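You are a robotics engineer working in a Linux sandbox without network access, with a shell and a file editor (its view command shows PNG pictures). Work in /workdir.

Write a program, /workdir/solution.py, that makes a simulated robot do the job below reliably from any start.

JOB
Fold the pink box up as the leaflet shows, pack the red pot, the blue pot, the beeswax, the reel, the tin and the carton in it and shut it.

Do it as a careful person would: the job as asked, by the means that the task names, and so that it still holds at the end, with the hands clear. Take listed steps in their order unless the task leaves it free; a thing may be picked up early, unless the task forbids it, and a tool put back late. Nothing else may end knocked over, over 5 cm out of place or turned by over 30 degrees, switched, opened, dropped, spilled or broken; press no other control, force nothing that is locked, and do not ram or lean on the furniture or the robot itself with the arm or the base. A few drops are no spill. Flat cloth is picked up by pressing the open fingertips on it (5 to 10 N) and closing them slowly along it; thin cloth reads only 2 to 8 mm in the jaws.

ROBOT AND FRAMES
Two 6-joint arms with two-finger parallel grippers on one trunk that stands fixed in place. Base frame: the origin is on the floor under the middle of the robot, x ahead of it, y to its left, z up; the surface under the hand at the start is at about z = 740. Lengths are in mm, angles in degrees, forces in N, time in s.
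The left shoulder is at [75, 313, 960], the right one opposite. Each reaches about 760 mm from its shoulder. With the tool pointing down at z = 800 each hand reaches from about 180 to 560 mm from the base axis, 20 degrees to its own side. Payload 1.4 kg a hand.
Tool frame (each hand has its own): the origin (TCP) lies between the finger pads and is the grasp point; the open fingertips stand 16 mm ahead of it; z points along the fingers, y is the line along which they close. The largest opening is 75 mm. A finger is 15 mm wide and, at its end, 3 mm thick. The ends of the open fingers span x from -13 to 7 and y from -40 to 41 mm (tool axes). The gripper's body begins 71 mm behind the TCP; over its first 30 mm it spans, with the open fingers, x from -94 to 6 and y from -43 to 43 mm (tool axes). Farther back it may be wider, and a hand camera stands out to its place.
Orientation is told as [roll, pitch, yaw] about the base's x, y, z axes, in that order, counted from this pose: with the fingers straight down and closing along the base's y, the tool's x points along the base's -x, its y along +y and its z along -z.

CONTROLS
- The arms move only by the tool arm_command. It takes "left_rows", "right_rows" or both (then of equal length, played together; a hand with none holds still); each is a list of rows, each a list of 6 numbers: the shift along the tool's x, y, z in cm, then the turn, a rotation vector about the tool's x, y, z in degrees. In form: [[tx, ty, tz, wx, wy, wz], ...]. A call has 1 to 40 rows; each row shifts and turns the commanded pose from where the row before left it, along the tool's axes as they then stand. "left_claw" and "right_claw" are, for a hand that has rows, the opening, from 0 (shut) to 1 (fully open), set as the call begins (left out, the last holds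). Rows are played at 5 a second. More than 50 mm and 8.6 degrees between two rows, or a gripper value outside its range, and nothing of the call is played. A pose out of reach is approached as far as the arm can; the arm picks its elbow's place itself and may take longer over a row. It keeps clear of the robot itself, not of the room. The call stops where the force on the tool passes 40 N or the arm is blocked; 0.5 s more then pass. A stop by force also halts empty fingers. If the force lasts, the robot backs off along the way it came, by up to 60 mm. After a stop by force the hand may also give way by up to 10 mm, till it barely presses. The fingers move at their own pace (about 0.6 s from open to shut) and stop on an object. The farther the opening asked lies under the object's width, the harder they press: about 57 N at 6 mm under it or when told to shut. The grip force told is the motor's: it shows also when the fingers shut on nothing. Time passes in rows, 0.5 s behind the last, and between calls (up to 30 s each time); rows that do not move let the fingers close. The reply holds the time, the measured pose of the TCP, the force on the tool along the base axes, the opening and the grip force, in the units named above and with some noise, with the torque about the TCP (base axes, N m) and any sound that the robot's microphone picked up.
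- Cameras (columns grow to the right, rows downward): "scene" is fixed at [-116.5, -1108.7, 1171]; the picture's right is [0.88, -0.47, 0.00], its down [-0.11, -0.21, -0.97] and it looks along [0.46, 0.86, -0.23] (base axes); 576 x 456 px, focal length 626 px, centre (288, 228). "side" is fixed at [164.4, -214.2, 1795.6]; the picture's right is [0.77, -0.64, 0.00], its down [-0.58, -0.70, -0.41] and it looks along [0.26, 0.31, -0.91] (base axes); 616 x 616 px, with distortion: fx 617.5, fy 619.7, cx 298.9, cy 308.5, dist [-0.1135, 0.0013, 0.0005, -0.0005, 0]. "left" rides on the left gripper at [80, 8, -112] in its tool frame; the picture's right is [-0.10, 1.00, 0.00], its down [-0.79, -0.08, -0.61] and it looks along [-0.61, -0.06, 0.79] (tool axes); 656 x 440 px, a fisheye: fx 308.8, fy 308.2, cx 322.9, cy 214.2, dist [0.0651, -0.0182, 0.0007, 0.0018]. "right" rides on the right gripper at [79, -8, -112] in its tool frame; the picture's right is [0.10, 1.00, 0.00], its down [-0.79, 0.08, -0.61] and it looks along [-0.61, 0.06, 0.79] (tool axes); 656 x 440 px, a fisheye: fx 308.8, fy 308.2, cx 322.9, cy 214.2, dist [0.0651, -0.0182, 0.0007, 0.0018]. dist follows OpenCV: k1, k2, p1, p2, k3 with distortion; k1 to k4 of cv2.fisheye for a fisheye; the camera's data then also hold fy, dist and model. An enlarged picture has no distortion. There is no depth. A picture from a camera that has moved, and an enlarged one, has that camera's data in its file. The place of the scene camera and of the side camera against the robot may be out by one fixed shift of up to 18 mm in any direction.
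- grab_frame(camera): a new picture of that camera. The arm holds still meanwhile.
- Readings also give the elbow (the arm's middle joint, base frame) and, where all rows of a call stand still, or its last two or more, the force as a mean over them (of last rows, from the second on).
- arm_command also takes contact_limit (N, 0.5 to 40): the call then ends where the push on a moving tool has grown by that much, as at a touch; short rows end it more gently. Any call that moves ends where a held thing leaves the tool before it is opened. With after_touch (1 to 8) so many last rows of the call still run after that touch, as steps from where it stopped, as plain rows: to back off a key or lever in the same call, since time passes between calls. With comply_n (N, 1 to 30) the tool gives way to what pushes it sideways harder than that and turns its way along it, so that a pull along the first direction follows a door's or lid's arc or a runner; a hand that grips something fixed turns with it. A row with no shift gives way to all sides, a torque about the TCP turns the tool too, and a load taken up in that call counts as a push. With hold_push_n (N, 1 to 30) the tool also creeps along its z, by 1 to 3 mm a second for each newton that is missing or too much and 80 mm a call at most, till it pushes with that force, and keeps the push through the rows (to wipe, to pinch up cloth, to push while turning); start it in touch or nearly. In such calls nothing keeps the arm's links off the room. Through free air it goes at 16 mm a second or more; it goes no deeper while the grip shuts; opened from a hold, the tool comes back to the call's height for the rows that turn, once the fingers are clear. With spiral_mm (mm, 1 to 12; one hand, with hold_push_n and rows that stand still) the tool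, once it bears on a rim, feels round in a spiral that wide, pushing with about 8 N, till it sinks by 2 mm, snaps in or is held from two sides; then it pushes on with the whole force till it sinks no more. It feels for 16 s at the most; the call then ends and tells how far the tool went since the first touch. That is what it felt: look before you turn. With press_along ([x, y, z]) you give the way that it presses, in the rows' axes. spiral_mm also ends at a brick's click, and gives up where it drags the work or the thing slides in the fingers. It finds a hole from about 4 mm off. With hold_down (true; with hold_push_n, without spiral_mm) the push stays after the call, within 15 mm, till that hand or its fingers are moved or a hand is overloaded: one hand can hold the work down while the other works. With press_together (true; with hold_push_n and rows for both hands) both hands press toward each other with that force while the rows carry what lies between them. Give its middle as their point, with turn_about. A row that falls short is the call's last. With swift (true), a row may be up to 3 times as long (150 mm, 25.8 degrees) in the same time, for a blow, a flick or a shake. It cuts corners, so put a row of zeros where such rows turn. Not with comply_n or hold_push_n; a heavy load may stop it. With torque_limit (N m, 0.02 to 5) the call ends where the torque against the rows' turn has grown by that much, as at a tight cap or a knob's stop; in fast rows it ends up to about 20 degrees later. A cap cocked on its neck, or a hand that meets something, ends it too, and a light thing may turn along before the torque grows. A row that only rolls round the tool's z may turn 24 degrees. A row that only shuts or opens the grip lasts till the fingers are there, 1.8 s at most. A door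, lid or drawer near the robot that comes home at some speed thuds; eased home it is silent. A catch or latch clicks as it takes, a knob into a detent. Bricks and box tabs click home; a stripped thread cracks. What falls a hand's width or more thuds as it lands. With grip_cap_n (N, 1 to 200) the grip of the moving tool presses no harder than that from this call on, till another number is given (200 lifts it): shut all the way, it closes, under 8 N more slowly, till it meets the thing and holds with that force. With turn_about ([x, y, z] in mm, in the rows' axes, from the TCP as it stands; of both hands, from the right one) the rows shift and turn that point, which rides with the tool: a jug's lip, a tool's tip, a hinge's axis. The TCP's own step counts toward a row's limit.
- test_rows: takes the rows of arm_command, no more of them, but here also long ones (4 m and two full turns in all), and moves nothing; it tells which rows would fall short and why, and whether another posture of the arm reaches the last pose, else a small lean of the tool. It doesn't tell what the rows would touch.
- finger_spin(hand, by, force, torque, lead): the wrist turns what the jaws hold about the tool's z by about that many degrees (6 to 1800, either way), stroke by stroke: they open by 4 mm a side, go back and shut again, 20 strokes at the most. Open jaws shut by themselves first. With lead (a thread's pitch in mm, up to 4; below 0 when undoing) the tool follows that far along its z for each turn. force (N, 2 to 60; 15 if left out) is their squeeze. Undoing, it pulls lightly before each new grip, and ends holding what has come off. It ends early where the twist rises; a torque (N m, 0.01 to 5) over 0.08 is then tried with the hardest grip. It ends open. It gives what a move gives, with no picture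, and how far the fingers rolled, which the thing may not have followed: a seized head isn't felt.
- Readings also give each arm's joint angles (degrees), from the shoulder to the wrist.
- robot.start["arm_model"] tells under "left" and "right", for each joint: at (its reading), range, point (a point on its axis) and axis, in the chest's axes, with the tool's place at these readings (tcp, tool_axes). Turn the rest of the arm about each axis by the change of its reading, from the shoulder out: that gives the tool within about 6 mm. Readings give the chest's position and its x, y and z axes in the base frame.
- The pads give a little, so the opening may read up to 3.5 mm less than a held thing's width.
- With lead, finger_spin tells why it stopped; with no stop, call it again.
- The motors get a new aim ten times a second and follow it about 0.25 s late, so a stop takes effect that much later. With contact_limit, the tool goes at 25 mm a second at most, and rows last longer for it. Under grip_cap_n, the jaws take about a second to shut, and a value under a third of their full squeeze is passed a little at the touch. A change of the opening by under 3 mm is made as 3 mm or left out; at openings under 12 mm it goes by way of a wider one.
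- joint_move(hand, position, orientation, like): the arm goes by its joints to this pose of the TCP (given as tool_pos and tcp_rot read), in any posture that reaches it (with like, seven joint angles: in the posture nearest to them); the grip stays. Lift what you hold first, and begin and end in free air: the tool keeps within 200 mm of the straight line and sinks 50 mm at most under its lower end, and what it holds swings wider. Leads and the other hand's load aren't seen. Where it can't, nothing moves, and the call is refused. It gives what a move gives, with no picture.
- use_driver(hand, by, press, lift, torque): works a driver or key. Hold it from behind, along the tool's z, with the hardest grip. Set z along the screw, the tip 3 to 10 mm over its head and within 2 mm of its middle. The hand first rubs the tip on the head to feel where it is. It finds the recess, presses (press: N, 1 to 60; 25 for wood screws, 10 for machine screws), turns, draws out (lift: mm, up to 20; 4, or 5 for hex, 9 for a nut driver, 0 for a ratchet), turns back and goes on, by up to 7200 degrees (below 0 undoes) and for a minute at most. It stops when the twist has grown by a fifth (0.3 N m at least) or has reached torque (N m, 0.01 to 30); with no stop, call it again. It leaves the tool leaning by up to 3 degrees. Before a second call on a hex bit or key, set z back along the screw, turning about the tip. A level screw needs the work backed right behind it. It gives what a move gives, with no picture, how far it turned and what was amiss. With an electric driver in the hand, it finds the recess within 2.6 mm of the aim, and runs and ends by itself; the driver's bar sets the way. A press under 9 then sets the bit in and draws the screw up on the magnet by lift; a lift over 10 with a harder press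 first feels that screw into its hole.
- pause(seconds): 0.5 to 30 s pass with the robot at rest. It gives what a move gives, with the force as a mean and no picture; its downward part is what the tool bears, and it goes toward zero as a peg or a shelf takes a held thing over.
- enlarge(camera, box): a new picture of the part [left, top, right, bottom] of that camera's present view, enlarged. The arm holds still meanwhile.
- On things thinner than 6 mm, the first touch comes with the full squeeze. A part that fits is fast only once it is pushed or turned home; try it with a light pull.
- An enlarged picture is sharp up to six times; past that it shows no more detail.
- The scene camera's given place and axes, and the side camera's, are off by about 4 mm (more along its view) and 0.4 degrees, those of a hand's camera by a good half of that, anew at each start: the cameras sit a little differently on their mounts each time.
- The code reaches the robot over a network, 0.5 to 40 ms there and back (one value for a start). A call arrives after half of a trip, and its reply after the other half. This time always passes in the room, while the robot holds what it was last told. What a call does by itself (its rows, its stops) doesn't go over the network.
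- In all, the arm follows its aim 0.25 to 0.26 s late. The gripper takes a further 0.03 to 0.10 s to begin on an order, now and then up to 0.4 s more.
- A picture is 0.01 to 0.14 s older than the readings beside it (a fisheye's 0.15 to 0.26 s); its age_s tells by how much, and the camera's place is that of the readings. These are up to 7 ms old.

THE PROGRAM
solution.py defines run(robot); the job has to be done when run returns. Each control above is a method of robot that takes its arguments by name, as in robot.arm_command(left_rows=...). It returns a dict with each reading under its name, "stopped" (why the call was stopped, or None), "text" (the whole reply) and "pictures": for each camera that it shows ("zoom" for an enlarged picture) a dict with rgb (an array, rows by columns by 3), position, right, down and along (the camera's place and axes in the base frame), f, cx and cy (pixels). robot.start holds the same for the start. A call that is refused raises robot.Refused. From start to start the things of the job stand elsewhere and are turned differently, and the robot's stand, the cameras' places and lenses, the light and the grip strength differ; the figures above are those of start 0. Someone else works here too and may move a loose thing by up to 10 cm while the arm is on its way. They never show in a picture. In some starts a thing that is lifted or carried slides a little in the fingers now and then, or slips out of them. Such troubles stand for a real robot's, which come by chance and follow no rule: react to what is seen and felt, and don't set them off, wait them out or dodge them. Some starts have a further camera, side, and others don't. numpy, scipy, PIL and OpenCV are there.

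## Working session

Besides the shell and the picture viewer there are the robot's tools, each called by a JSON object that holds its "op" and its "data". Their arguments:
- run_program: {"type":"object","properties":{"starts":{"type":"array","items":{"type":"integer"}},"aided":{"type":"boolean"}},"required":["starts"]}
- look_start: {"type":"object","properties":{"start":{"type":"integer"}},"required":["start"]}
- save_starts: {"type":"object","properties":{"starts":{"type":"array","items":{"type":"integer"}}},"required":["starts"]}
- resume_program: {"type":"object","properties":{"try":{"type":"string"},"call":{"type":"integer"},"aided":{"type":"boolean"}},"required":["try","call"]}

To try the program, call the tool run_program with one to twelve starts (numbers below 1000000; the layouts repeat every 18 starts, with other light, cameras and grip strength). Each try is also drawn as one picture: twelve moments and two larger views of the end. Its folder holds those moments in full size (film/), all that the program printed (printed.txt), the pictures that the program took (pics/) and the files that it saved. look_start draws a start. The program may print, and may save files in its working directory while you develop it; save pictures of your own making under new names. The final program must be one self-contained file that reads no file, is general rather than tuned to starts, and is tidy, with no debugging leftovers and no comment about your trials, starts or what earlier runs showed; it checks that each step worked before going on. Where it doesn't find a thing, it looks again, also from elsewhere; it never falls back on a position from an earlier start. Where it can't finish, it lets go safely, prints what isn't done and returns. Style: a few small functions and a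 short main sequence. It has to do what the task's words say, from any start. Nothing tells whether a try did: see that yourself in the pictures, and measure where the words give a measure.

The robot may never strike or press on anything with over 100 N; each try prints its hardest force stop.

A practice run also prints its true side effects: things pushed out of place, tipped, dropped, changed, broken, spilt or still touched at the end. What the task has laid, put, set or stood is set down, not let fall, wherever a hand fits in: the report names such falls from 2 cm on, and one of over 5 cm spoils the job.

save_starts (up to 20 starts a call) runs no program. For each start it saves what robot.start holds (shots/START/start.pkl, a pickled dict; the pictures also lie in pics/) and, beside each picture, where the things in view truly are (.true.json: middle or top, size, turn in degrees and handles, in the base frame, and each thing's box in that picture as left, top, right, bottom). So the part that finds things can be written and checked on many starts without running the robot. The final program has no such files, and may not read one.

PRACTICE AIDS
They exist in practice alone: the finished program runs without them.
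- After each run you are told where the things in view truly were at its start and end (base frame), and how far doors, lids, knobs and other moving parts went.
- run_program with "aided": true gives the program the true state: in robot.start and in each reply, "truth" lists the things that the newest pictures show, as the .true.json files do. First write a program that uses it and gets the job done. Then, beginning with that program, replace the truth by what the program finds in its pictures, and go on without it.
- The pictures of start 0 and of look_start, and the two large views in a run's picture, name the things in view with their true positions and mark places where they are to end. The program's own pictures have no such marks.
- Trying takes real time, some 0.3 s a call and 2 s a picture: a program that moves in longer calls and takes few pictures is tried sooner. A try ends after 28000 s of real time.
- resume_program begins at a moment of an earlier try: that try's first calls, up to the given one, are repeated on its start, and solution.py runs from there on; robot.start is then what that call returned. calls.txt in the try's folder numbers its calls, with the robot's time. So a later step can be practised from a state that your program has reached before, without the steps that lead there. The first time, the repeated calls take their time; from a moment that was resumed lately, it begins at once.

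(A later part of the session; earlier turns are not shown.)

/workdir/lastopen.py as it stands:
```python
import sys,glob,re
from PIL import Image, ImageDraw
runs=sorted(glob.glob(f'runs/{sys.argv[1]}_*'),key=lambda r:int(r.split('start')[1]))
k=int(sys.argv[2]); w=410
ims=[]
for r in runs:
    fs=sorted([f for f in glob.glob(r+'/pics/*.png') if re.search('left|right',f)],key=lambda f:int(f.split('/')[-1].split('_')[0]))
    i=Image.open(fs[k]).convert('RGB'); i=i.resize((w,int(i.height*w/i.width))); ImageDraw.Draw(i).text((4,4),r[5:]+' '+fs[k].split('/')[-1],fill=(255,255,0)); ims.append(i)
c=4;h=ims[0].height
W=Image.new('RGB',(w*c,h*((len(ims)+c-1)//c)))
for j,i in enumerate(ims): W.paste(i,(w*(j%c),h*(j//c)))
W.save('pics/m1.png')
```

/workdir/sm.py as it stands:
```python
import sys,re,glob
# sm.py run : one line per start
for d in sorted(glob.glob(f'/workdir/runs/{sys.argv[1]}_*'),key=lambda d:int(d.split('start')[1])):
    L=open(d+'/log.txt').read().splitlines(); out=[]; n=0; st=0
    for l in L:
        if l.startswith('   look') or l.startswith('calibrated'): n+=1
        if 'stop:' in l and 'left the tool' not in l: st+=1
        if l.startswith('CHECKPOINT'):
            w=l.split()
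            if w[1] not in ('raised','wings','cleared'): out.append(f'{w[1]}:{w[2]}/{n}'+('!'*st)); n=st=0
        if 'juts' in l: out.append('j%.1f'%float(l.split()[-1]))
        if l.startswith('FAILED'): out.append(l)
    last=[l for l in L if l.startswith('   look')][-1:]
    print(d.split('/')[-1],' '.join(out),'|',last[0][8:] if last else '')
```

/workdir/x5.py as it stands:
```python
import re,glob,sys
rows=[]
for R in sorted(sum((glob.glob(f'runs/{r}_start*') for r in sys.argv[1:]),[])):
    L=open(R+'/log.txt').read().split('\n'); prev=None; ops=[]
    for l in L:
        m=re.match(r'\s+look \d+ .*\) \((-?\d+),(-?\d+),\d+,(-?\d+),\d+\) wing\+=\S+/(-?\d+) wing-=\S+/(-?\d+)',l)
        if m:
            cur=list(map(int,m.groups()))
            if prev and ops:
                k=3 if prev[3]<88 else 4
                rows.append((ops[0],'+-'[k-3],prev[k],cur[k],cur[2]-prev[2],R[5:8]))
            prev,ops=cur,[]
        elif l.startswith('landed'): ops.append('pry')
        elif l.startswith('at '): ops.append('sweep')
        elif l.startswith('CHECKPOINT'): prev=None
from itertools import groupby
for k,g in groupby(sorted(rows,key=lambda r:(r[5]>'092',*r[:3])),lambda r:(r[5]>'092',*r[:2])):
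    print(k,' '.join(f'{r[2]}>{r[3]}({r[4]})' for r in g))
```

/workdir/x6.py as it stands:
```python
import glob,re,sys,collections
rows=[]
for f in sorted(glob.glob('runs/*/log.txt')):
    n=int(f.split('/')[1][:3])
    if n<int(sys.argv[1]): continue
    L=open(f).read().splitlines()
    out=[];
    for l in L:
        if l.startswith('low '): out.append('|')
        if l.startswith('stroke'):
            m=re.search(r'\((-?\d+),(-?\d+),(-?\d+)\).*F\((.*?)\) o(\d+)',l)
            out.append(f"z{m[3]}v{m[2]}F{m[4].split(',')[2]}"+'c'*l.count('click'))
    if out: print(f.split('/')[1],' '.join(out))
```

```bash
cd /workdir && python3 sm.py 114; python3 x6.py 114 | tail -20; python3 lastopen.py 114 -3
```

```text
114_start115 found:47/1 laid:103/1 sides:219/9 fears:266/4 bears:312/4 tray:366/4 gathered:435/5 open:460/4 flap:572/9 edges:587/2 packed:677/6 j0.4 done:735/1 | 93 t=1432 wrong=0.106 (399,-37,2) (410,-40,741,2,0) lid=93.6/95
114_start116 found:47/1 laid:165/2 sides:252/7 fears:299/4 bears:345/4 tray:402/4 gathered:433/2 open:458/4 flap:574/9 edges:590/2 packed:680/6 j0.3 done:738/1 | 97 t=1403 wrong=0.111 (394,-39,-2) (389,-39,741,-2,0) lid=94.5/95
114_start117 found:47/1 laid:118/1 sides:217/8 fears:264/4 bears:310/4 tray:367/4 gathered:412/3 open:437/4 flap:563/10 edges:578/2 packed:683/7 j0.0 done:741/1 | 91 t=1437 wrong=0.104 (375,-42,-5) (389,-41,741,-4,0) lid=93.7/95
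114_start118 found:47/1 laid:95/1 sides:198/8 fears:245/4 bears:291/4 tray:345/4 gathered:404/4 open:429/4 flap:543/9 edges:559/2 packed:666/7 j-0.1 done:723/1 | 92 t=1392 wrong=0.100 (400,-41,4) (400,-46,741,4,0) lid=93.3/95
114_start119 found:47/1 laid:151/1 sides:250/8 fears:297/4 bears:343/4 tray:397/4 gathered:412/1 open:437/4 flap:566/10 edges:582/2 packed:672/6 j-0.1 done:728/1 | 88 t=1393 wrong=0.097 (374,-25,-2) (383,-26,741,-2,0) lid=92.5/95
114_start120 found:47/1 laid:145/1 sides:219/6 fears:266/4 bears:312/4 tray:369/4 gathered:384/1 open:409/4 flap:525/9 edges:541/2 packed:631/6 j-0.2 done:688/1 | 85 t=1312 wrong=0.095 (382,-37,-2) (387,-42,741,-2,0) lid=91.7/95
114_start121 found:47/1 laid:86/1 sides:174/7 fears:221/4 bears:267/4 tray:325/4 gathered:428/8 open:453/4 flap:568/9 edges:584/2 packed:694/8 j0.1 done:752/1 | 100 t=1502 wrong=0.089 (406,-41,1) (395,-45,741,1,0) lid=92.8/95
114_start122 found:47/1 laid:139/1 sides:213/6 fears:260/4 bears:306/4 tray:363/4 gathered:378/1 open:403/4 flap:519/9 edges:535/2 packed:625/6 j-0.2 done:682/1 | 84 t=1309 wrong=0.096 (402,-33,1) (400,-37,741,1,0) lid=93.6/95
114_start123 found:47/1 laid:82/1 sides:210/10 fears:257/4 bears:303/4 tray:366/4 gathered:450/6 open:475/4 flap:629/12 edges:645/2 packed:801/8 j0.2 done:860/1 | 120 t=1638 wrong=0.116 (402,-26,1) (409,-28,741,1,0) lid=93.2/95
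114_start124 found:47/1 laid:132/2 sides:268/11 fears:315/4 bears:361/4 tray:418/4 gathered:471/4 open:496/4 flap:646/12 edges:661/2 packed:751/6 j0.4 done:878/1 | 104 t=1633 wrong=0.100 (391,20,180) (406,22,741,180,0) lid=90.7/95
114_start125 found:47/1 laid:134/1 sides:219/7 fears:266/4 bears:312/4 tray:379/5 gathered:394/1 open:419/4 flap:531/9 edges:546/2 packed:645/7 j-0.3 done:705/1 | 88 t=1367 wrong=0.091 (385,-25,-2) (393,-29,741,-2,0) lid=91.1/95
114_start126 found:47/1 laid:112/1 sides:189/6 fears:236/4 bears:282/4 tray:339/4 gathered:442/8 open:467/4 flap:583/9 edges:599/2 packed:695/7 j0.1 done:753/1 | 99 t=1454 wrong=0.084 (397,-40,-0) (399,-43,741,0,0) lid=92.2/95
114_start115 | z2v-81F-16cc
114_start116 | z2v-81F-15cc
114_start117 | z0v-81F-14cc
114_start118 | z1v-81F-15cc
114_start119 | z2v-79F-16cc
114_start120 | z1v-80F-14cc
114_start121 | z2v-80F-16cc
114_start122 | z4v-81F-17cc
114_start123 | z2v-81F-16cc
114_start124 | z0v-80F-15cc
114_start125 | z2v-81F-15cc
114_start126 | z3v-80F-16cc
```

View /workdir/pics/m1.png

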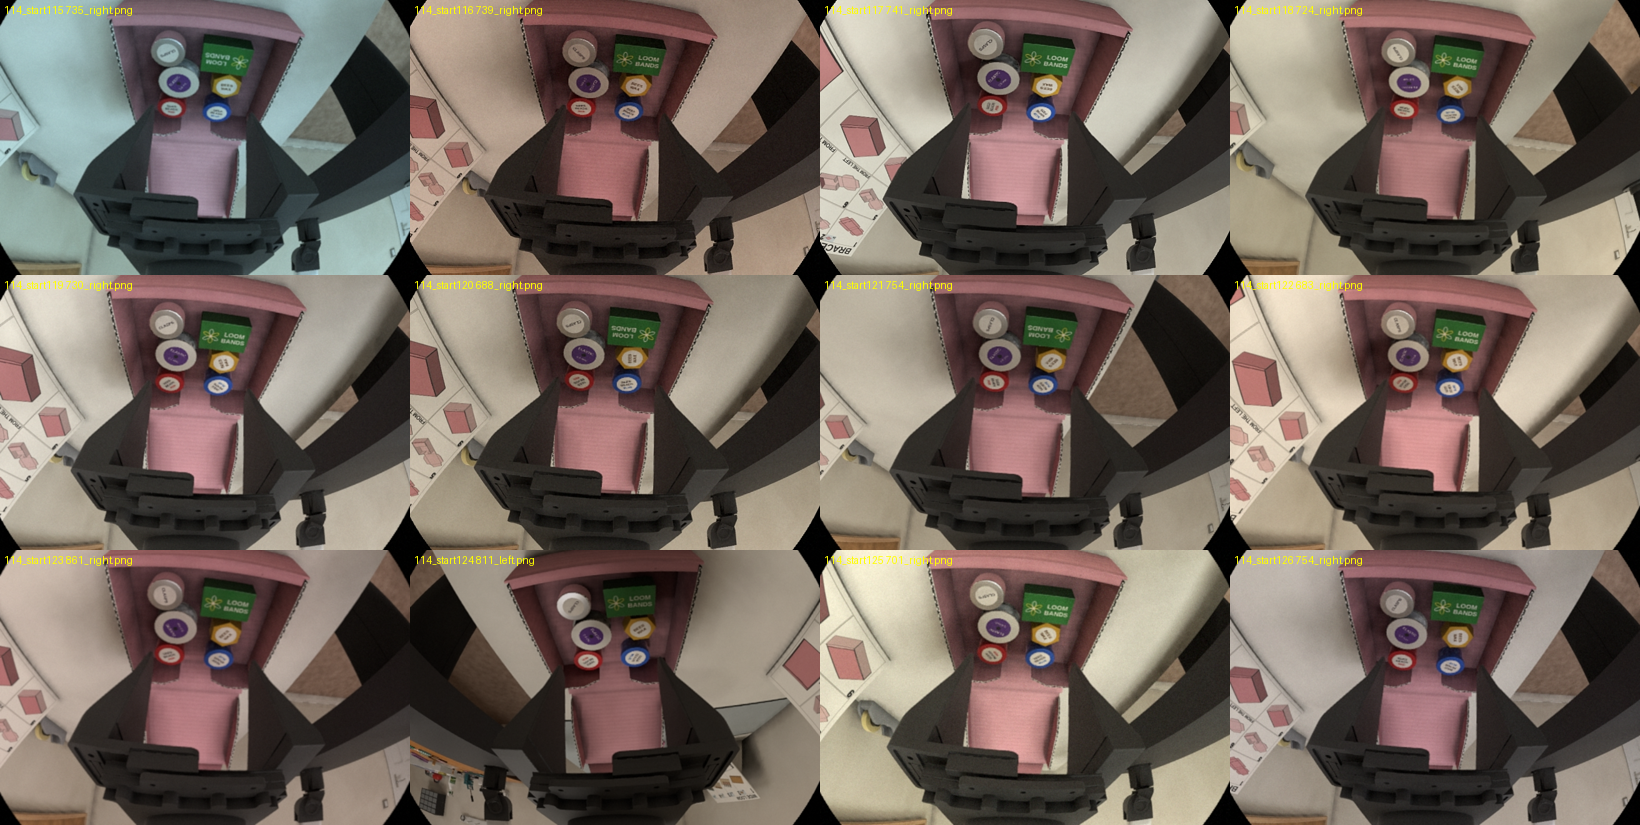

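```bash
cd /workdir && awk '/CHECKPOINT packed/,0' runs/114_start124/log.txt | cut -c1-230 | head -90
```

```text
CHECKPOINT packed 751 t=1440
gripped l (2,-79,23) d(2,-1,-4) e(-4,-3,1) F(2,-1,-8) o8.7 g53 | [403, 27, 741, 179] 
upright l (2,-79,23) d(2,-1,-4) e(-4,-3,1) F(-1,-0,-9) o8.7 g53 r (1,60,126) d(0,4,9) e(-29,-7,3) F(-1,-2,-0) o0.0 g39 | [403, 27, 741, 179] lid=14.4
clamp l (3,-87,26) d(3,-2,-5) e(-6,-7,3) F(1,3,-0) o0.0 g41 r (4,84,77) d(4,3,4) e(-19,-8,10) F(1,-1,-1) o74.9 g0 | [404, 31, 741, -180] back=90.5 lid=16.2
clamp l (3,-87,26) d(3,-2,-4) e(-6,-7,3) F(-0,2,-1) o0.0 g41 r (2,80,71) d(2,7,4) e(-21,-13,2) F(-0,-3,-1) o74.9 g0 | [404, 31, 741, -180] lid=19.5
clamp l (3,-87,26) d(3,-1,-4) e(-5,-7,3) F(0,2,-2) o0.0 g40 r (3,67,75) d(3,6,9) e(-26,-7,6) F(-0,-2,1) o74.7 g0 | [404, 31, 742, -180] lid=33.3
clamp l (4,-85,26) d(4,1,-4) e(-3,-7,1) F(-1,2,-1) o0.0 g41 r (2,50,79) d(1,-3,15) e(-43,-3,12) F(-2,-3,-0) o74.7 g0 | [404, 29, 741, -180] lid=45.3
clamp l (4,-84,26) d(4,1,-4) e(-3,-7,1) F(-1,3,-2) o0.0 g41 r (2,46,76) d(2,-5,15) e(-47,-2,12) F(-2,-3,-1) o74.7 g0 | [404, 29, 741, -180] lid=51.4
  steer 2 r (1,44,71) d(0,-1,10) e(-10,-7,-4) F(0,-3,-10) o74.7 g0 l (3,-92,26) d(2,-1,-4) e(-4,-5,0) F(0,-1,1) o0.0 g41 | [404, 29, 741, -180] lid=55.6
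  steer 2 r (0,43,70) d(0,-2,9) e(-7,-5,-3) F(-0,-4,-14) o74.5 g0 l (-4,-107,100) d(-4,-1,3) e(-3,8,5) F(-2,1,-0) o0.0 g41 | [405, 30, 741, -180] bear-=90.9
left l (1,-150,114) d(1,0,-1) e(-1,0,-2) F(-0,-0,1) o0.0 g41 r (0,48,75) d(0,0,13) e(-31,-3,6) F(-2,-1,-2) o74.9 g0 | [405, 31, 741, -180] lid=51.8
clamp l (4,-82,28) d(4,4,-2) e(2,-7,-0) F(0,4,0) o0.0 g41 r (2,49,73) d(2,-3,13) e(-35,-4,8) F(2,-2,0) o74.9 g0 | [404, 28, 742, -180] lid=53.7
  steer 2 r (2,45,70) d(1,0,9) e(-11,-8,-2) F(-0,-4,-9) o74.7 g0 l (4,-92,28) d(3,-1,-2) e(-1,-6,-2) F(-2,-2,0) o0.0 g41 | [404, 28, 741, -180] lid=56.2
  steer 2 r (1,44,68) d(1,-1,7) e(-5,-5,-3) F(-1,-4,-13) o74.7 g0 l (-2,-107,99) d(-2,-1,-1) e(-4,1,-7) F(2,-1,-1) o0.0 g41 | [405, 29, 741, -180] 
left l (1,-150,114) d(0,0,-1) e(-3,0,-2) F(-2,-2,1) o0.0 g41 r (1,47,73) d(1,0,11) e(-32,-5,2) F(2,1,-3) o74.9 g0 | [405, 30, 741, -180] lid=52.3
clamp l (3,-82,27) d(3,3,-3) e(4,-5,-0) F(-2,3,-1) o0.0 g41 r (3,48,75) d(2,-3,14) e(-37,-6,9) F(-1,-3,0) o74.9 g0 | [405, 25, 741, -179] 
  steer 2 r (2,45,70) d(2,-0,9) e(-8,-8,-1) F(-4,-4,-7) o74.7 g0 l (4,-92,26) d(3,-1,-4) e(-4,-6,-1) F(0,-1,0) o0.0 g41 | [406, 26, 741, -179] lid=56.3
  steer 2 r (2,44,68) d(1,-1,8) e(-5,-7,-3) F(-1,-4,-13) o74.5 g0 l (-1,-107,104) d(-1,-1,0) e(-6,3,2) F(1,-1,-0) o0.0 g41 | [406, 27, 741, -179] 
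left l (1,-150,112) d(1,0,-3) e(-2,2,0) F(-1,-1,2) o0.0 g41 r (2,47,74) d(2,0,12) e(-32,-4,5) F(2,-0,-2) o74.9 g1 | [406, 27, 741, -179] lid=52.3
clamp l (2,-83,29) d(2,3,-1) e(2,-7,-0) F(-1,2,-2) o0.0 g41 r (6,50,72) d(6,-2,11) e(-35,-9,8) F(-1,-3,-0) o74.9 g0 | [406, 24, 741, -179] lid=54.1
  steer 2 r (0,47,65) d(0,-0,4) e(-3,-2,-2) F(-3,-2,-2) o74.9 g0 l (3,-91,27) d(2,0,-3) e(-3,-6,-2) F(1,0,0) o0.0 g41 | [406, 24, 741, -179] lid=60.2
  steer 2 r (-0,47,61) d(-0,-1,1) e(2,2,-0) F(-1,-1,-3) o74.9 g0 l (-2,-106,99) d(-2,1,3) e(-2,7,13) F(1,1,-1) o0.0 g41 | [406, 24, 741, -179] lid=63.0
  steer 2 r (-0,47,61) d(-0,-1,0) e(-7,2,-0) F(-2,-4,-4) o74.9 g0 l (2,-95,90) d(1,-1,-2) e(-5,-3,-4) F(-2,3,-0) o0.0 g41 | [406, 24, 741, -179] flap=56.9
  steer 2 r (-0,47,61) d(-1,-1,1) e(-7,2,1) F(-2,-6,-5) o74.7 g0 l (1,-88,85) d(1,-3,-4) e(-9,-2,-5) F(0,4,4) o0.0 g41 | [406, 24, 741, -179] flap=68.6
  steer 2 r (-0,44,65) d(-0,-4,5) e(-15,-2,2) F(-1,-4,-6) o74.9 g0 l (1,-74,87) d(0,3,2) e(10,4,-3) F(-2,4,3) o0.0 g40 | [406, 30, 741, -180] flap=97.1 lid=57.9
  steer 2 r (-1,46,62) d(-1,-5,3) e(-10,3,4) F(-3,-4,-6) o74.9 g1 l (1,-69,79) d(0,2,-0) e(8,-2,-1) F(2,2,4) o0.0 g40 | [406, 31, 741, -180] flap=101.7 lid=60.7
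  steer 2 r (-1,47,62) d(-1,-4,4) e(-10,3,6) F(-3,-3,-6) o74.9 g0 l (1,-69,74) d(1,1,1) e(7,0,-3) F(-1,3,1) o0.0 g42 | [406, 31, 741, -180] lid=63.0
  steer 2 r (-1,48,59) d(-1,-1,3) e(-3,3,2) F(-1,-3,-5) o74.9 g1 l (1,-70,60) d(1,-0,-4) e(-0,-2,0) F(1,2,1) o0.0 g41 | [407, 30, 741, -180] back=85.8 flap=97.1 lid=73.0
  steer 2 r (-1,42,58) d(-1,-2,5) e(-10,-1,4) F(0,-3,-8) o74.9 g0 l (1,-74,54) d(1,-2,-2) e(-4,0,1) F(-1,3,2) o0.0 g40 | [407, 30, 741, -180] back=88.0
left l (-0,-147,115) d(-1,3,0) e(8,0,-3) F(0,-1,2) o0.0 g41 r (5,54,67) d(4,4,5) e(-19,-10,6) F(3,1,0) o74.9 g0 | [405, 25, 741, 180] back=85.0 bear+=89.3 bear-=89.3 flap=58.0 lid=62.9
clamp l (-0,-81,28) d(-1,4,-2) e(3,-7,1) F(-1,2,-0) o0.0 g41 r (5,50,69) d(5,-1,8) e(-32,-9,7) F(-1,-2,1) o74.9 g0 | [405, 22, 741, 180] back=90.5 lid=56.5
  steer 2 r (1,48,64) d(1,1,4) e(1,-1,-1) F(-2,-2,-2) o74.9 g0 l (4,-92,25) d(4,-1,-5) e(-4,-11,-1) F(1,-0,1) o0.0 g42 | [405, 22, 741, 180] lid=62.5
  steer 2 r (0,46,61) d(-0,-0,0) e(2,0,-1) F(-0,-1,-2) o74.9 g0 l (-1,-106,106) d(-1,-0,4) e(-2,7,5) F(0,1,-1) o0.0 g41 | [405, 22, 741, 180] 
  steer 2 r (-0,45,60) d(-1,-2,-1) e(-2,2,0) F(-3,-1,-1) o74.9 g1 l (-1,-91,98) d(-1,3,-1) e(5,2,-2) F(-0,-0,-1) o0.0 g41 | [405, 24, 741, 180] 
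  steer 2 r (-0,46,59) d(-1,-2,-1) e(-2,2,1) F(-2,-2,-1) o74.9 g1 l (-1,-85,94) d(-1,0,-1) e(6,3,-8) F(3,-1,0) o0.0 g41 | [405, 24, 741, 180] flap=64.9
  steer 2 r (-1,47,60) d(-1,-2,-1) e(-1,2,1) F(-2,-1,-0) o74.9 g1 l (1,-76,93) d(0,1,2) e(7,3,-7) F(-1,2,0) o0.0 g41 | [405, 24, 741, 180] flap=76.8
  steer 0 r (-0,48,58) d(-0,1,-1) e(-2,0,2) F(-2,-3,-1) o74.9 g1 l (1,-69,86) d(0,-2,1) e(-7,-5,5) F(3,0,-1) o0.0 g41 | [405, 24, 741, 180] back=85.1 flap=89.9 lid=72.7
  steer 2 r (0,45,58) d(0,1,-0) e(3,3,6) F(-2,-4,-0) o75.0 g1 l (1,-68,77) d(1,-2,-1) e(-2,-2,3) F(-2,4,-2) o0.0 g41 | [405, 23, 741, 180] flap=97.8 lid=75.0
  steer 2 r (0,45,56) d(0,2,-0) e(5,3,4) F(-4,-5,-0) o75.0 g1 l (1,-67,67) d(1,-1,-4) e(-2,-3,1) F(-1,2,-1) o0.0 g40 | [406, 21, 741, 180] flap=103.8 lid=78.2
  steer 2 r (-0,41,55) d(-1,0,2) e(2,1,4) F(-0,-3,-2) o75.0 g1 l (1,-69,61) d(0,-1,-2) e(-1,1,-1) F(-0,3,0) o0.0 g40 | [406, 22, 741, 180] back=87.7 flap=105.9
  steer 2 r (-0,41,53) d(-1,-1,2) e(-0,-1,4) F(-3,-6,-3) o75.0 g1 l (-0,-71,59) d(-0,-1,-1) e(-2,-1,4) F(1,3,1) o0.0 g40 | [406, 22, 741, 180] back=89.9 flap=103.3
  steer 2 r (-1,43,47) d(-1,1,-3) e(5,3,4) F(3,0,-1) o74.9 g1 l (0,-81,67) d(0,1,3) e(5,0,0) F(2,0,1) o0.0 g41 | [406, 22, 741, 180] back=87.7 flap=89.9 lid=89.1
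left l (0,-149,113) d(0,1,-2) e(-2,3,0) F(-0,-0,2) o0.0 g41 r (-1,42,47) d(-1,1,-3) e(5,3,4) F(2,0,-1) o74.9 g0 | [406, 22, 741, 180] 
   juts 103 0.37844631127393313
push 7 r (2,44,42) d(2,-3,-4) e(-38,-10,3) F(-1,-3,-1) o74.9 g0 | [406, 22, 741, 180] lid=94.6
push 11 r (2,43,41) d(2,-4,-4) e(-35,-10,2) F(0,-3,-6) o74.7 g0 | [406, 22, 741, 180] 
off r (2,200,134) d(0,7,3) e(-27,-6,6) F(3,2,-0) o74.9 g0 | [406, 22, 741, 180] flap=85.1
   look 104 t=1633 wrong=0.100 (391,20,180) (406,22,741,180,0) lid=90.7/95
CHECKPOINT done 878 t=1633
```

```bash
cd /workdir && grep -n "look\|CHECKPOINT" runs/114_start124/log.txt | sed -n '28,70p' | cut -c1-200; python3 x5.py 114 | cut -c1-220; ls runs/114_start124/film runs/114_start124/pics | tail -30
```

```text
187:   look 63 t=742 wrong=0.017 (381,36,-178) (395,37,741,-178,0) front=36.0/36 roll=12.1/14
188:CHECKPOINT raised 390 t=742
202:   look 64 t=794 wrong=0.022 (382,37,-178) (395,37,741,-178,0) front=89.5/89 roll=183.9/179
203:CHECKPOINT tray 418 t=807
207:   look 66 t=841 wrong=0.024 (380,35,-178) (395,37,741,-178,0) 
209:   look 68 t=860 wrong=0.023 (380,35,-178) (395,37,741,-178,0) 
213:   look 70 t=900 wrong=0.024 (379,35,-178) (395,36,741,-178,0) 
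217:   look 72 t=928 wrong=0.022 (379,35,-178) (395,36,741,-178,0) 
218:CHECKPOINT gathered 471 t=928
219:   look 73 t=934 wrong=0.022 (382,35,-179) (395,36,741,-178,0) back=4.6/0 lid=-4.3/-0
220:   look 74 t=940 wrong=0.033 (381,37,-178) (395,36,741,-178,0) 
226:   look 75 t=981 wrong=0.020 (386,35,-179) (399,37,741,-178,0) back=37.8/0 lid=-2.4/17
227:   look 76 t=987 wrong=0.022 (385,38,-178) (399,37,741,-178,0) 
228:CHECKPOINT open 496 t=987
230:   look 77 t=1002 wrong=0.014 (385,37,-178) (400,30,773,-178,23) wing+=-0.0/0 wing-=-0.3/0
236:   look 78 t=1024 wrong=0.012 (387,35,-178) (400,30,773,-178,23) wing+=-0.1/0 wing-=5.0/5
243:   look 79 t=1048 wrong=0.012 (387,35,-178) (400,30,772,-178,22) wing+=0.0/0 wing-=15.4/15
250:   look 80 t=1071 wrong=0.012 (388,35,-178) (400,30,772,-178,22) wing+=-0.0/0 wing-=31.5/31
259:   look 81 t=1089 wrong=0.019 (392,38,178) (404,34,769,178,20) wing+=-0.1/0 wing-=57.5/58
267:   look 82 t=1106 wrong=0.013 (392,38,178) (404,35,769,178,20) wing+=-0.2/0 wing-=97.4/97
273:   look 83 t=1128 wrong=0.013 (392,38,178) (404,35,769,178,20) wing+=4.0/4 wing-=97.4/97
279:   look 84 t=1150 wrong=0.014 (392,38,178) (404,35,769,178,20) wing+=8.6/9 wing-=97.4/97
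286:   look 85 t=1175 wrong=0.015 (392,38,178) (404,35,769,178,20) wing+=28.9/29 wing-=97.3/97
296:   look 86 t=1193 wrong=0.021 (390,36,180) (403,33,769,180,20) wing+=93.6/93 wing-=97.4/97
303:   look 87 t=1225 wrong=0.017 (390,38,180) (403,33,769,180,19) flap=12.7/13
310:   look 88 t=1239 wrong=0.021 (388,39,180) (403,33,769,180,19) flap=51.7/51
311:CHECKPOINT flap 646 t=1239
316:   look 89 t=1265 wrong=0.028 (388,26,179) (402,29,741,-180,0) back=36.6/33 lid=-1.9/3
317:   look 90 t=1272 wrong=0.026 (387,29,-179) (402,29,741,-180,0) 
318:CHECKPOINT edges 661 t=1272
322:   look 92 t=1299 wrong=0.024 (387,29,-180) (402,29,741,-180,0) back=32.1/33 lid=2.5/3
327:   look 94 t=1327 wrong=0.023 (388,30,-180) (402,29,741,-180,0) back=30.0/33 lid=8.2/3
332:   look 96 t=1355 wrong=0.021 (387,28,-180) (402,29,741,180,0) back=32.2/32 lid=3.1/3
337:   look 98 t=1383 wrong=0.027 (388,30,-180) (402,29,741,180,0) back=32.1/32 lid=3.3/3
342:   look 100 t=1411 wrong=0.032 (387,28,180) (403,29,741,180,0) back=32.3/32 lid=2.7/3
347:   look 102 t=1440 wrong=0.031 (388,27,180) (403,28,741,179,0) back=32.9/32 lid=1.2/3
349:CHECKPOINT packed 751 t=1440
396:   look 104 t=1633 wrong=0.100 (391,20,180) (406,22,741,180,0) lid=90.7/95
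397:CHECKPOINT done 878 t=1633
(True, 'pry', '+') 0>4(0) 0>12(0) 0>4(0) 0>8(0) 0>5(0) 0>8(0) 0>10(0) 0>6(0) 0>3(1) 0>0(0) 0>0(0) 0>0(0) 0>4(0) 0>6(0) 0>11(0) 3>18(-1) 4>21(0) 4>20(0) 4>9(0) 5>22(0) 6>21(0) 6>21(0) 8>24(-1) 8>24(0) 9>29(0) 10>25(0) 11>
(True, 'pry', '-') 0>4(0) 0>15(1) 0>5(0) 0>16(0) 0>1(0) 0>15(1) 0>16(1) 0>16(1) 0>5(0) 0>14(0) 0>15(2) 1>10(1) 4>25(0) 5>16(0) 5>7(0) 7>16(0) 10>29(0) 14>32(0) 15>34(0) 15>33(0) 15>34(0) 16>36(0) 16>35(0) 16>36(0) 16>34(
(True, 'sweep', '+') 0>0(356) 0>0(0) 20>96(0) 21>95(1) 21>96(0) 21>95(2) 22>95(2) 24>95(3) 24>94(1) 25>95(0) 26>94(1) 27>94(1) 29>93(2) 35>95(4)
(True, 'sweep', '-') 25>92(-1) 29>93(0) 32>93(-2) 33>94(-1) 34>94(-2) 34>93(0) 34>94(-1) 35>93(0) 35>94(-1) 36>94(0) 36>94(-1)
718_left.json
718_left.png
721_left.json
721_left.png
734_left.json
734_left.png
737_left.json
737_left.png
749_left.json
749_left.png
752_left.json
752_left.png
765_left.json
765_left.png
768_left.json
768_left.png
780_left.json
780_left.png
783_left.json
783_left.png
795_left.json
795_left.png
798_left.json
798_left.png
811_left.json
811_left.png
933_left.json
933_left.png
940_left.json
940_left.png
```

View /workdir/runs/114_start124/film.png

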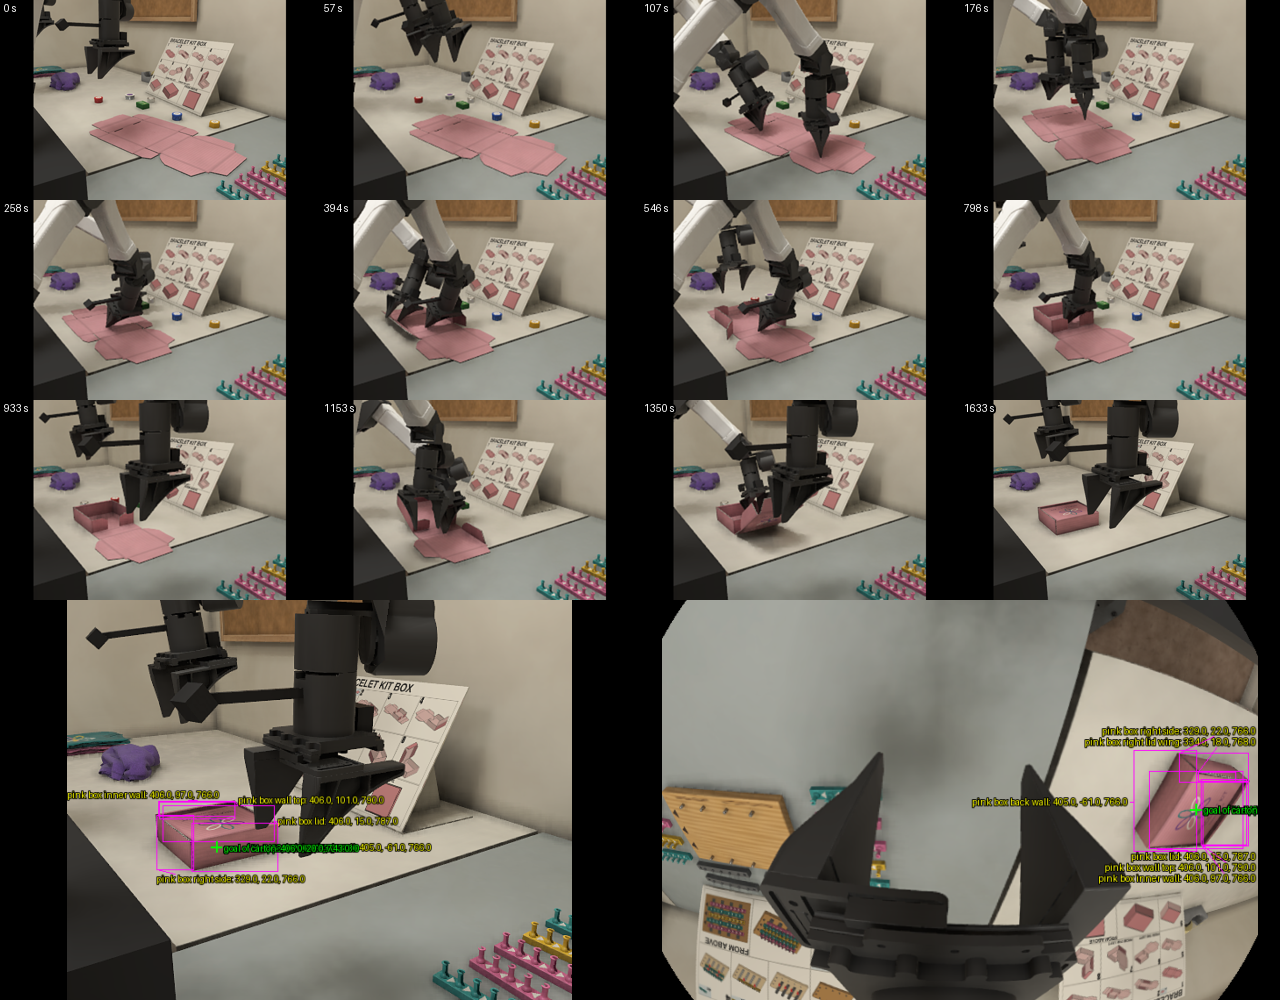

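```bash
cd /workdir && for s in 116 121; do awk '/CHECKPOINT packed/,0' runs/114_start$s/log.txt | cut -c1-230 | head -22; done; for d in runs/114_*; do echo $d $(awk '/CHECKPOINT packed/,0' $d/log.txt | sed -n '8,10p' | grep -o "r ([-0-9,]*) d([-0-9,]*)\|lid=[0-9.]*\|back=[0-9.]*" | tr '\n' ' '); done
```

```text
CHECKPOINT packed 680 t=1316
gripped r (-2,-80,22) d(-2,-1,-5) e(-2,2,2) F(0,-1,-9) o8.7 g55 | [387, -32, 741, 0] inner=91.8
upright l (1,57,114) d(1,-0,-3) e(1,3,1) F(1,-3,-1) o0.0 g42 r (-2,-80,22) d(-2,-1,-5) e(-2,3,2) F(1,-1,-8) o8.7 g55 | [387, -32, 741, 0] lid=21.4
clamp l (-2,77,74) d(-2,-4,1) e(-10,-1,-6) F(0,-1,-3) o75.0 g0 r (-2,-89,27) d(-2,-4,-3) e(-6,2,0) F(-1,1,-2) o0.0 g43 | [387, -37, 741, -1] back=90.5 lid=23.8
clamp l (-2,72,68) d(-2,-1,1) e(-11,2,-3) F(0,-2,-2) o75.0 g0 r (-2,-89,26) d(-2,-4,-4) e(-6,3,0) F(-2,3,-1) o0.0 g42 | [387, -37, 741, -1] lid=29.6
clamp l (-2,58,64) d(-2,-3,-2) e(-4,4,-4) F(0,-2,0) o75.0 g0 r (-3,-89,25) d(-3,-3,-5) e(-6,5,0) F(0,2,-0) o0.0 g43 | [387, -37, 741, -1] lid=48.5
clamp l (-1,48,64) d(-2,-6,0) e(-13,-1,-6) F(1,-3,-0) o75.0 g0 r (-3,-87,26) d(-3,-2,-4) e(-5,7,-1) F(3,3,-0) o0.0 g42 | [387, -36, 741, -1] lid=58.0
clamp l (-1,46,61) d(-1,-6,0) e(-13,2,-6) F(4,-5,-3) o75.0 g0 r (-3,-87,26) d(-3,-2,-4) e(-5,7,-1) F(2,2,-2) o0.0 g42 | [387, -36, 741, -1] lid=63.9
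  steer 2 l (-1,48,60) d(-1,-0,-1) e(-4,3,-5) F(1,-2,-2) o75.0 g0 r (-4,-93,26) d(-4,-2,-4) e(-1,9,2) F(2,-0,1) o0.0 g42 | [387, -36, 741, -1] 
  steer 2 l (-1,47,60) d(-1,-1,-1) e(-4,2,-4) F(1,-2,-2) o75.0 g0 r (3,-105,100) d(3,1,3) e(0,-6,-5) F(0,1,-2) o0.0 g42 | [387, -37, 741, -1] bear+=90.3
  steer 2 l (-0,45,59) d(-1,-3,-1) e(-5,3,-2) F(1,0,-1) o75.0 g1 r (-0,-92,93) d(-0,2,-1) e(3,1,-0) F(2,1,0) o0.0 g42 | [387, -40, 741, -1] 
  steer 2 l (1,49,59) d(1,-2,-2) e(-3,2,0) F(-1,0,-1) o75.0 g0 r (1,-84,91) d(1,1,0) e(5,-3,3) F(-2,-1,0) o0.0 g42 | [387, -40, 741, -1] flap=67.7
  steer 2 l (0,49,59) d(0,-0,-2) e(-0,-2,0) F(0,1,-0) o75.0 g0 r (1,-75,89) d(1,2,2) e(8,-5,2) F(-0,1,-0) o0.0 g42 | [387, -40, 741, -1] back=86.9 flap=78.8 lid=71.3
  steer 2 l (-2,50,58) d(-2,3,-2) e(8,3,2) F(2,-1,3) o75.0 g0 r (-0,-70,81) d(-0,0,-0) e(-7,9,-16) F(-2,1,-0) o0.0 g42 | [386, -36, 741, -1] back=85.3 flap=87.8 lid=75.3
  steer 2 l (-0,48,61) d(-0,4,2) e(10,1,2) F(1,-4,-1) o75.0 g0 r (-2,-70,70) d(-2,-1,-4) e(-5,7,-5) F(-2,2,-0) o0.0 g43 | [387, -33, 741, -2] flap=94.4 lid=77.3
  steer 2 l (-0,42,56) d(-0,1,0) e(5,2,3) F(4,-6,-2) o75.0 g0 r (-2,-70,64) d(-2,-1,-2) e(-1,4,-0) F(3,3,-2) o0.0 g42 | [387, -33, 741, -2] back=90.0 flap=107.1 lid=75.7
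  steer 0 l (1,42,54) d(1,-2,0) e(-7,2,2) F(2,-6,-4) o75.0 g0 r (-0,-72,58) d(-0,-1,-0) e(-6,5,-2) F(2,3,-1) o0.0 g42 | [388, -36, 741, -2] lid=77.5
  steer 2 l (2,42,54) d(2,-4,2) e(-9,-2,-0) F(1,-3,-3) o75.0 g0 r (1,-73,54) d(1,-0,-1) e(-7,3,-0) F(-0,2,-0) o0.0 g42 | [389, -39, 741, -2] flap=103.4 lid=79.2
  steer 2 l (1,49,47) d(0,2,-3) e(7,0,4) F(2,-0,-2) o75.0 g0 r (3,-82,63) d(3,0,3) e(3,-5,-0) F(0,-0,0) o0.0 g42 | [389, -39, 741, -2] back=87.2 flap=88.8 lid=90.3
left l (0,43,47) d(0,2,-3) e(8,1,5) F(1,-1,-2) o75.0 g0 r (-1,-149,113) d(-1,1,-2) e(-3,3,2) F(-0,-0,3) o0.0 g43 | [389, -39, 741, -2] 
   juts 96 0.3065373787926404
push 7 l (0,41,43) d(0,-5,-2) e(-19,5,-1) F(2,-4,-7) o75.0 g0 | [389, -39, 741, -2] back=89.9 lid=92.6
CHECKPOINT packed 694 t=1411
gripped r (-2,-79,24) d(-2,-0,-3) e(-7,6,-4) F(-1,-0,-8) o8.6 g53 | [393, -40, 741, 1] inner=92.1
upright l (-1,56,114) d(-1,-0,-3) e(-0,1,1) F(3,-4,0) o0.0 g40 r (-2,-79,24) d(-2,-0,-3) e(-6,6,-4) F(1,-1,-9) o8.6 g53 | [393, -40, 741, 1] lid=21.8
clamp l (-3,78,73) d(-3,-3,-0) e(-8,3,-9) F(-1,-1,-1) o74.9 g0 r (1,-87,31) d(1,-2,1) e(-7,0,-1) F(-1,1,-1) o0.0 g40 | [394, -44, 741, 1] back=90.5 lid=24.1
clamp l (-3,71,67) d(-3,-2,0) e(-10,4,-5) F(3,-2,-3) o74.9 g0 r (1,-87,31) d(1,-2,1) e(-7,0,-1) F(-0,1,-1) o0.0 g40 | [394, -44, 741, 1] lid=30.6
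clamp l (-3,60,63) d(-3,-2,-3) e(-7,6,-4) F(0,-3,1) o74.9 g0 r (1,-87,31) d(1,-1,1) e(-7,1,-2) F(-2,3,-0) o0.0 g41 | [394, -44, 741, 1] lid=47.9
clamp l (-2,49,65) d(-2,-5,1) e(-18,2,-6) F(3,-5,-2) o74.9 g0 r (1,-85,31) d(1,1,1) e(-4,1,-2) F(-2,3,0) o0.0 g41 | [394, -43, 741, 1] lid=56.6
clamp l (-2,46,62) d(-2,-5,2) e(-14,1,-5) F(3,-5,-2) o74.9 g0 r (1,-85,31) d(1,1,1) e(-4,1,-2) F(-1,3,-1) o0.0 g40 | [394, -43, 741, 1] lid=63.2
  steer 0 l (-1,46,60) d(-1,0,-1) e(-3,6,-4) F(2,-1,-2) o74.9 g0 r (-1,-91,31) d(-1,0,1) e(-6,5,1) F(0,0,0) o0.0 g41 | [394, -43, 741, 1] lid=65.3
  steer 2 l (-1,45,59) d(-2,-0,-2) e(-0,6,-3) F(-1,-2,-2) o74.9 g0 r (-2,-107,92) d(-2,-1,-5) e(-4,6,-2) F(-3,-0,-0) o0.0 g40 | [394, -43, 741, 1] bear+=90.6
  steer 2 l (-0,43,58) d(-1,-3,-2) e(-4,-1,1) F(-1,0,0) o74.9 g0 r (0,-91,96) d(0,3,2) e(4,-4,2) F(3,2,0) o0.0 g41 | [395, -47, 741, 1] 
  steer 2 l (-0,47,59) d(-1,-2,-1) e(0,1,-2) F(-1,1,1) o74.9 g0 r (1,-84,91) d(1,1,-0) e(5,-2,4) F(-2,-1,0) o0.0 g40 | [395, -47, 741, 1] back=88.5 flap=66.0 lid=69.8
  steer 2 l (-0,46,59) d(-0,-1,-1) e(1,1,-2) F(-0,-1,1) o74.9 g0 r (-1,-78,88) d(-1,-1,1) e(2,-1,7) F(4,2,-1) o0.0 g41 | [395, -47, 741, 1] flap=80.9
  steer 2 l (-1,47,58) d(-1,1,-2) e(-0,1,-1) F(1,-1,1) o74.9 g0 r (-1,-71,81) d(-1,-1,-0) e(0,-4,12) F(-2,0,-1) o0.0 g40 | [395, -45, 741, 2] back=85.2 bear-=89.2 flap=93.3 lid=74.7
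  steer 2 l (2,47,62) d(2,4,4) e(10,-2,5) F(3,-3,-0) o74.9 g0 r (-2,-70,70) d(-2,-1,-4) e(4,3,4) F(4,3,-0) o0.0 g42 | [397, -41, 741, 1] flap=97.9
  steer 2 l (2,40,60) d(1,0,4) e(-3,-1,4) F(2,-5,-3) o74.9 g0 r (1,-70,65) d(1,-1,-1) e(-1,-3,1) F(-1,1,-1) o0.0 g41 | [397, -41, 741, 1] back=90.5 flap=109.5 lid=71.3
  steer 2 l (2,40,56) d(1,-2,3) e(-4,-3,-2) F(0,-4,-4) o74.9 g0 r (-0,-72,56) d(-0,-1,-2) e(-1,-3,1) F(0,1,1) o0.0 g41 | [396, -44, 741, 1] lid=76.2
  steer 2 l (0,43,47) d(0,-1,-5) e(5,-2,1) F(-2,-1,-2) o74.9 g0 r (0,-71,58) d(0,2,3) e(8,4,1) F(-0,1,-0) o0.0 g41 | [396, -45, 741, 1] back=87.2 flap=89.1 lid=89.8
  steer 2 l (-3,45,47) d(-3,3,-3) e(8,7,2) F(0,-0,-0) o74.9 g0 r (3,-82,65) d(3,0,5) e(2,-8,-0) F(-1,0,0) o0.0 g40 | [395, -45, 741, 1] 
left l (-3,41,47) d(-3,3,-3) e(9,7,2) F(0,-2,-1) o74.9 g0 r (1,-147,117) d(1,3,2) e(-1,2,3) F(-2,-1,1) o0.0 g41 | [395, -45, 741, 1] 
   juts 99 0.1263684704410153
push 7 l (-2,40,44) d(-2,-7,-1) e(-22,8,-5) F(3,-3,-8) o74.9 g0 | [395, -45, 741, 1] back=90.0 lid=92.5
runs/114_start115 r (-1,-85,31) d(-1,0,1) lid=61.8 r (2,-92,32) d(2,-1,2) lid=63.7 r (1,-105,93) d(2,1,-4)
runs/114_start116 r (-3,-87,26) d(-3,-2,-4) lid=63.9 r (-4,-93,26) d(-4,-2,-4) r (3,-105,100) d(3,1,3)
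runs/114_start117 r (-3,-86,24) d(-3,-1,-6) lid=61.7 r (-2,-91,25) d(-2,-0,-5) lid=63.6 r (0,-105,102) d(0,1,5)
runs/114_start118 r (0,-84,32) d(0,2,2) lid=63.1 r (2,-91,34) d(2,-0,4) r (3,-104,95) d(3,2,-2)
runs/114_start119 r (-2,-83,27) d(-2,2,-3) lid=61.3 r (-5,-92,26) d(-5,-1,-4) lid=63.4 r (2,-106,101) d(2,0,4) lid=65.1
runs/114_start120 r (-3,-85,27) d(-3,1,-4) lid=64.2 r (-3,-91,29) d(-3,0,-1) lid=66.0 r (2,-106,97) d(2,-0,-0)
runs/114_start121 r (1,-85,31) d(1,1,1) lid=63.2 r (-1,-91,31) d(-1,0,1) lid=65.3 r (-2,-107,92) d(-2,-1,-5)
runs/114_start122 r (-2,-85,28) d(-2,0,-2) lid=63.0 r (0,-92,30) d(0,-1,-0) lid=64.9 r (2,-106,95) d(2,-0,-2)
runs/114_start123 r (-3,-83,26) d(-3,2,-4) lid=60.7 r (-2,-92,28) d(-2,-1,-2) lid=64.2 r (3,-106,98) d(3,-0,1)
runs/114_start124 r (2,46,76) d(2,-5,15) lid=51.4 r (1,44,71) d(0,-1,10) lid=55.6 r (0,43,70) d(0,-2,9)
runs/114_start125 r (-2,-85,29) d(-2,1,-1) lid=62.5 r (-2,-92,28) d(-2,-1,-2) lid=64.6 r (1,-105,98) d(1,1,1)
runs/114_start126 r (-1,-85,27) d(-1,0,-3) lid=61.5 r (-2,-92,28) d(-2,-1,-2) lid=63.7 r (2,-107,98) d(2,-1,1)
```

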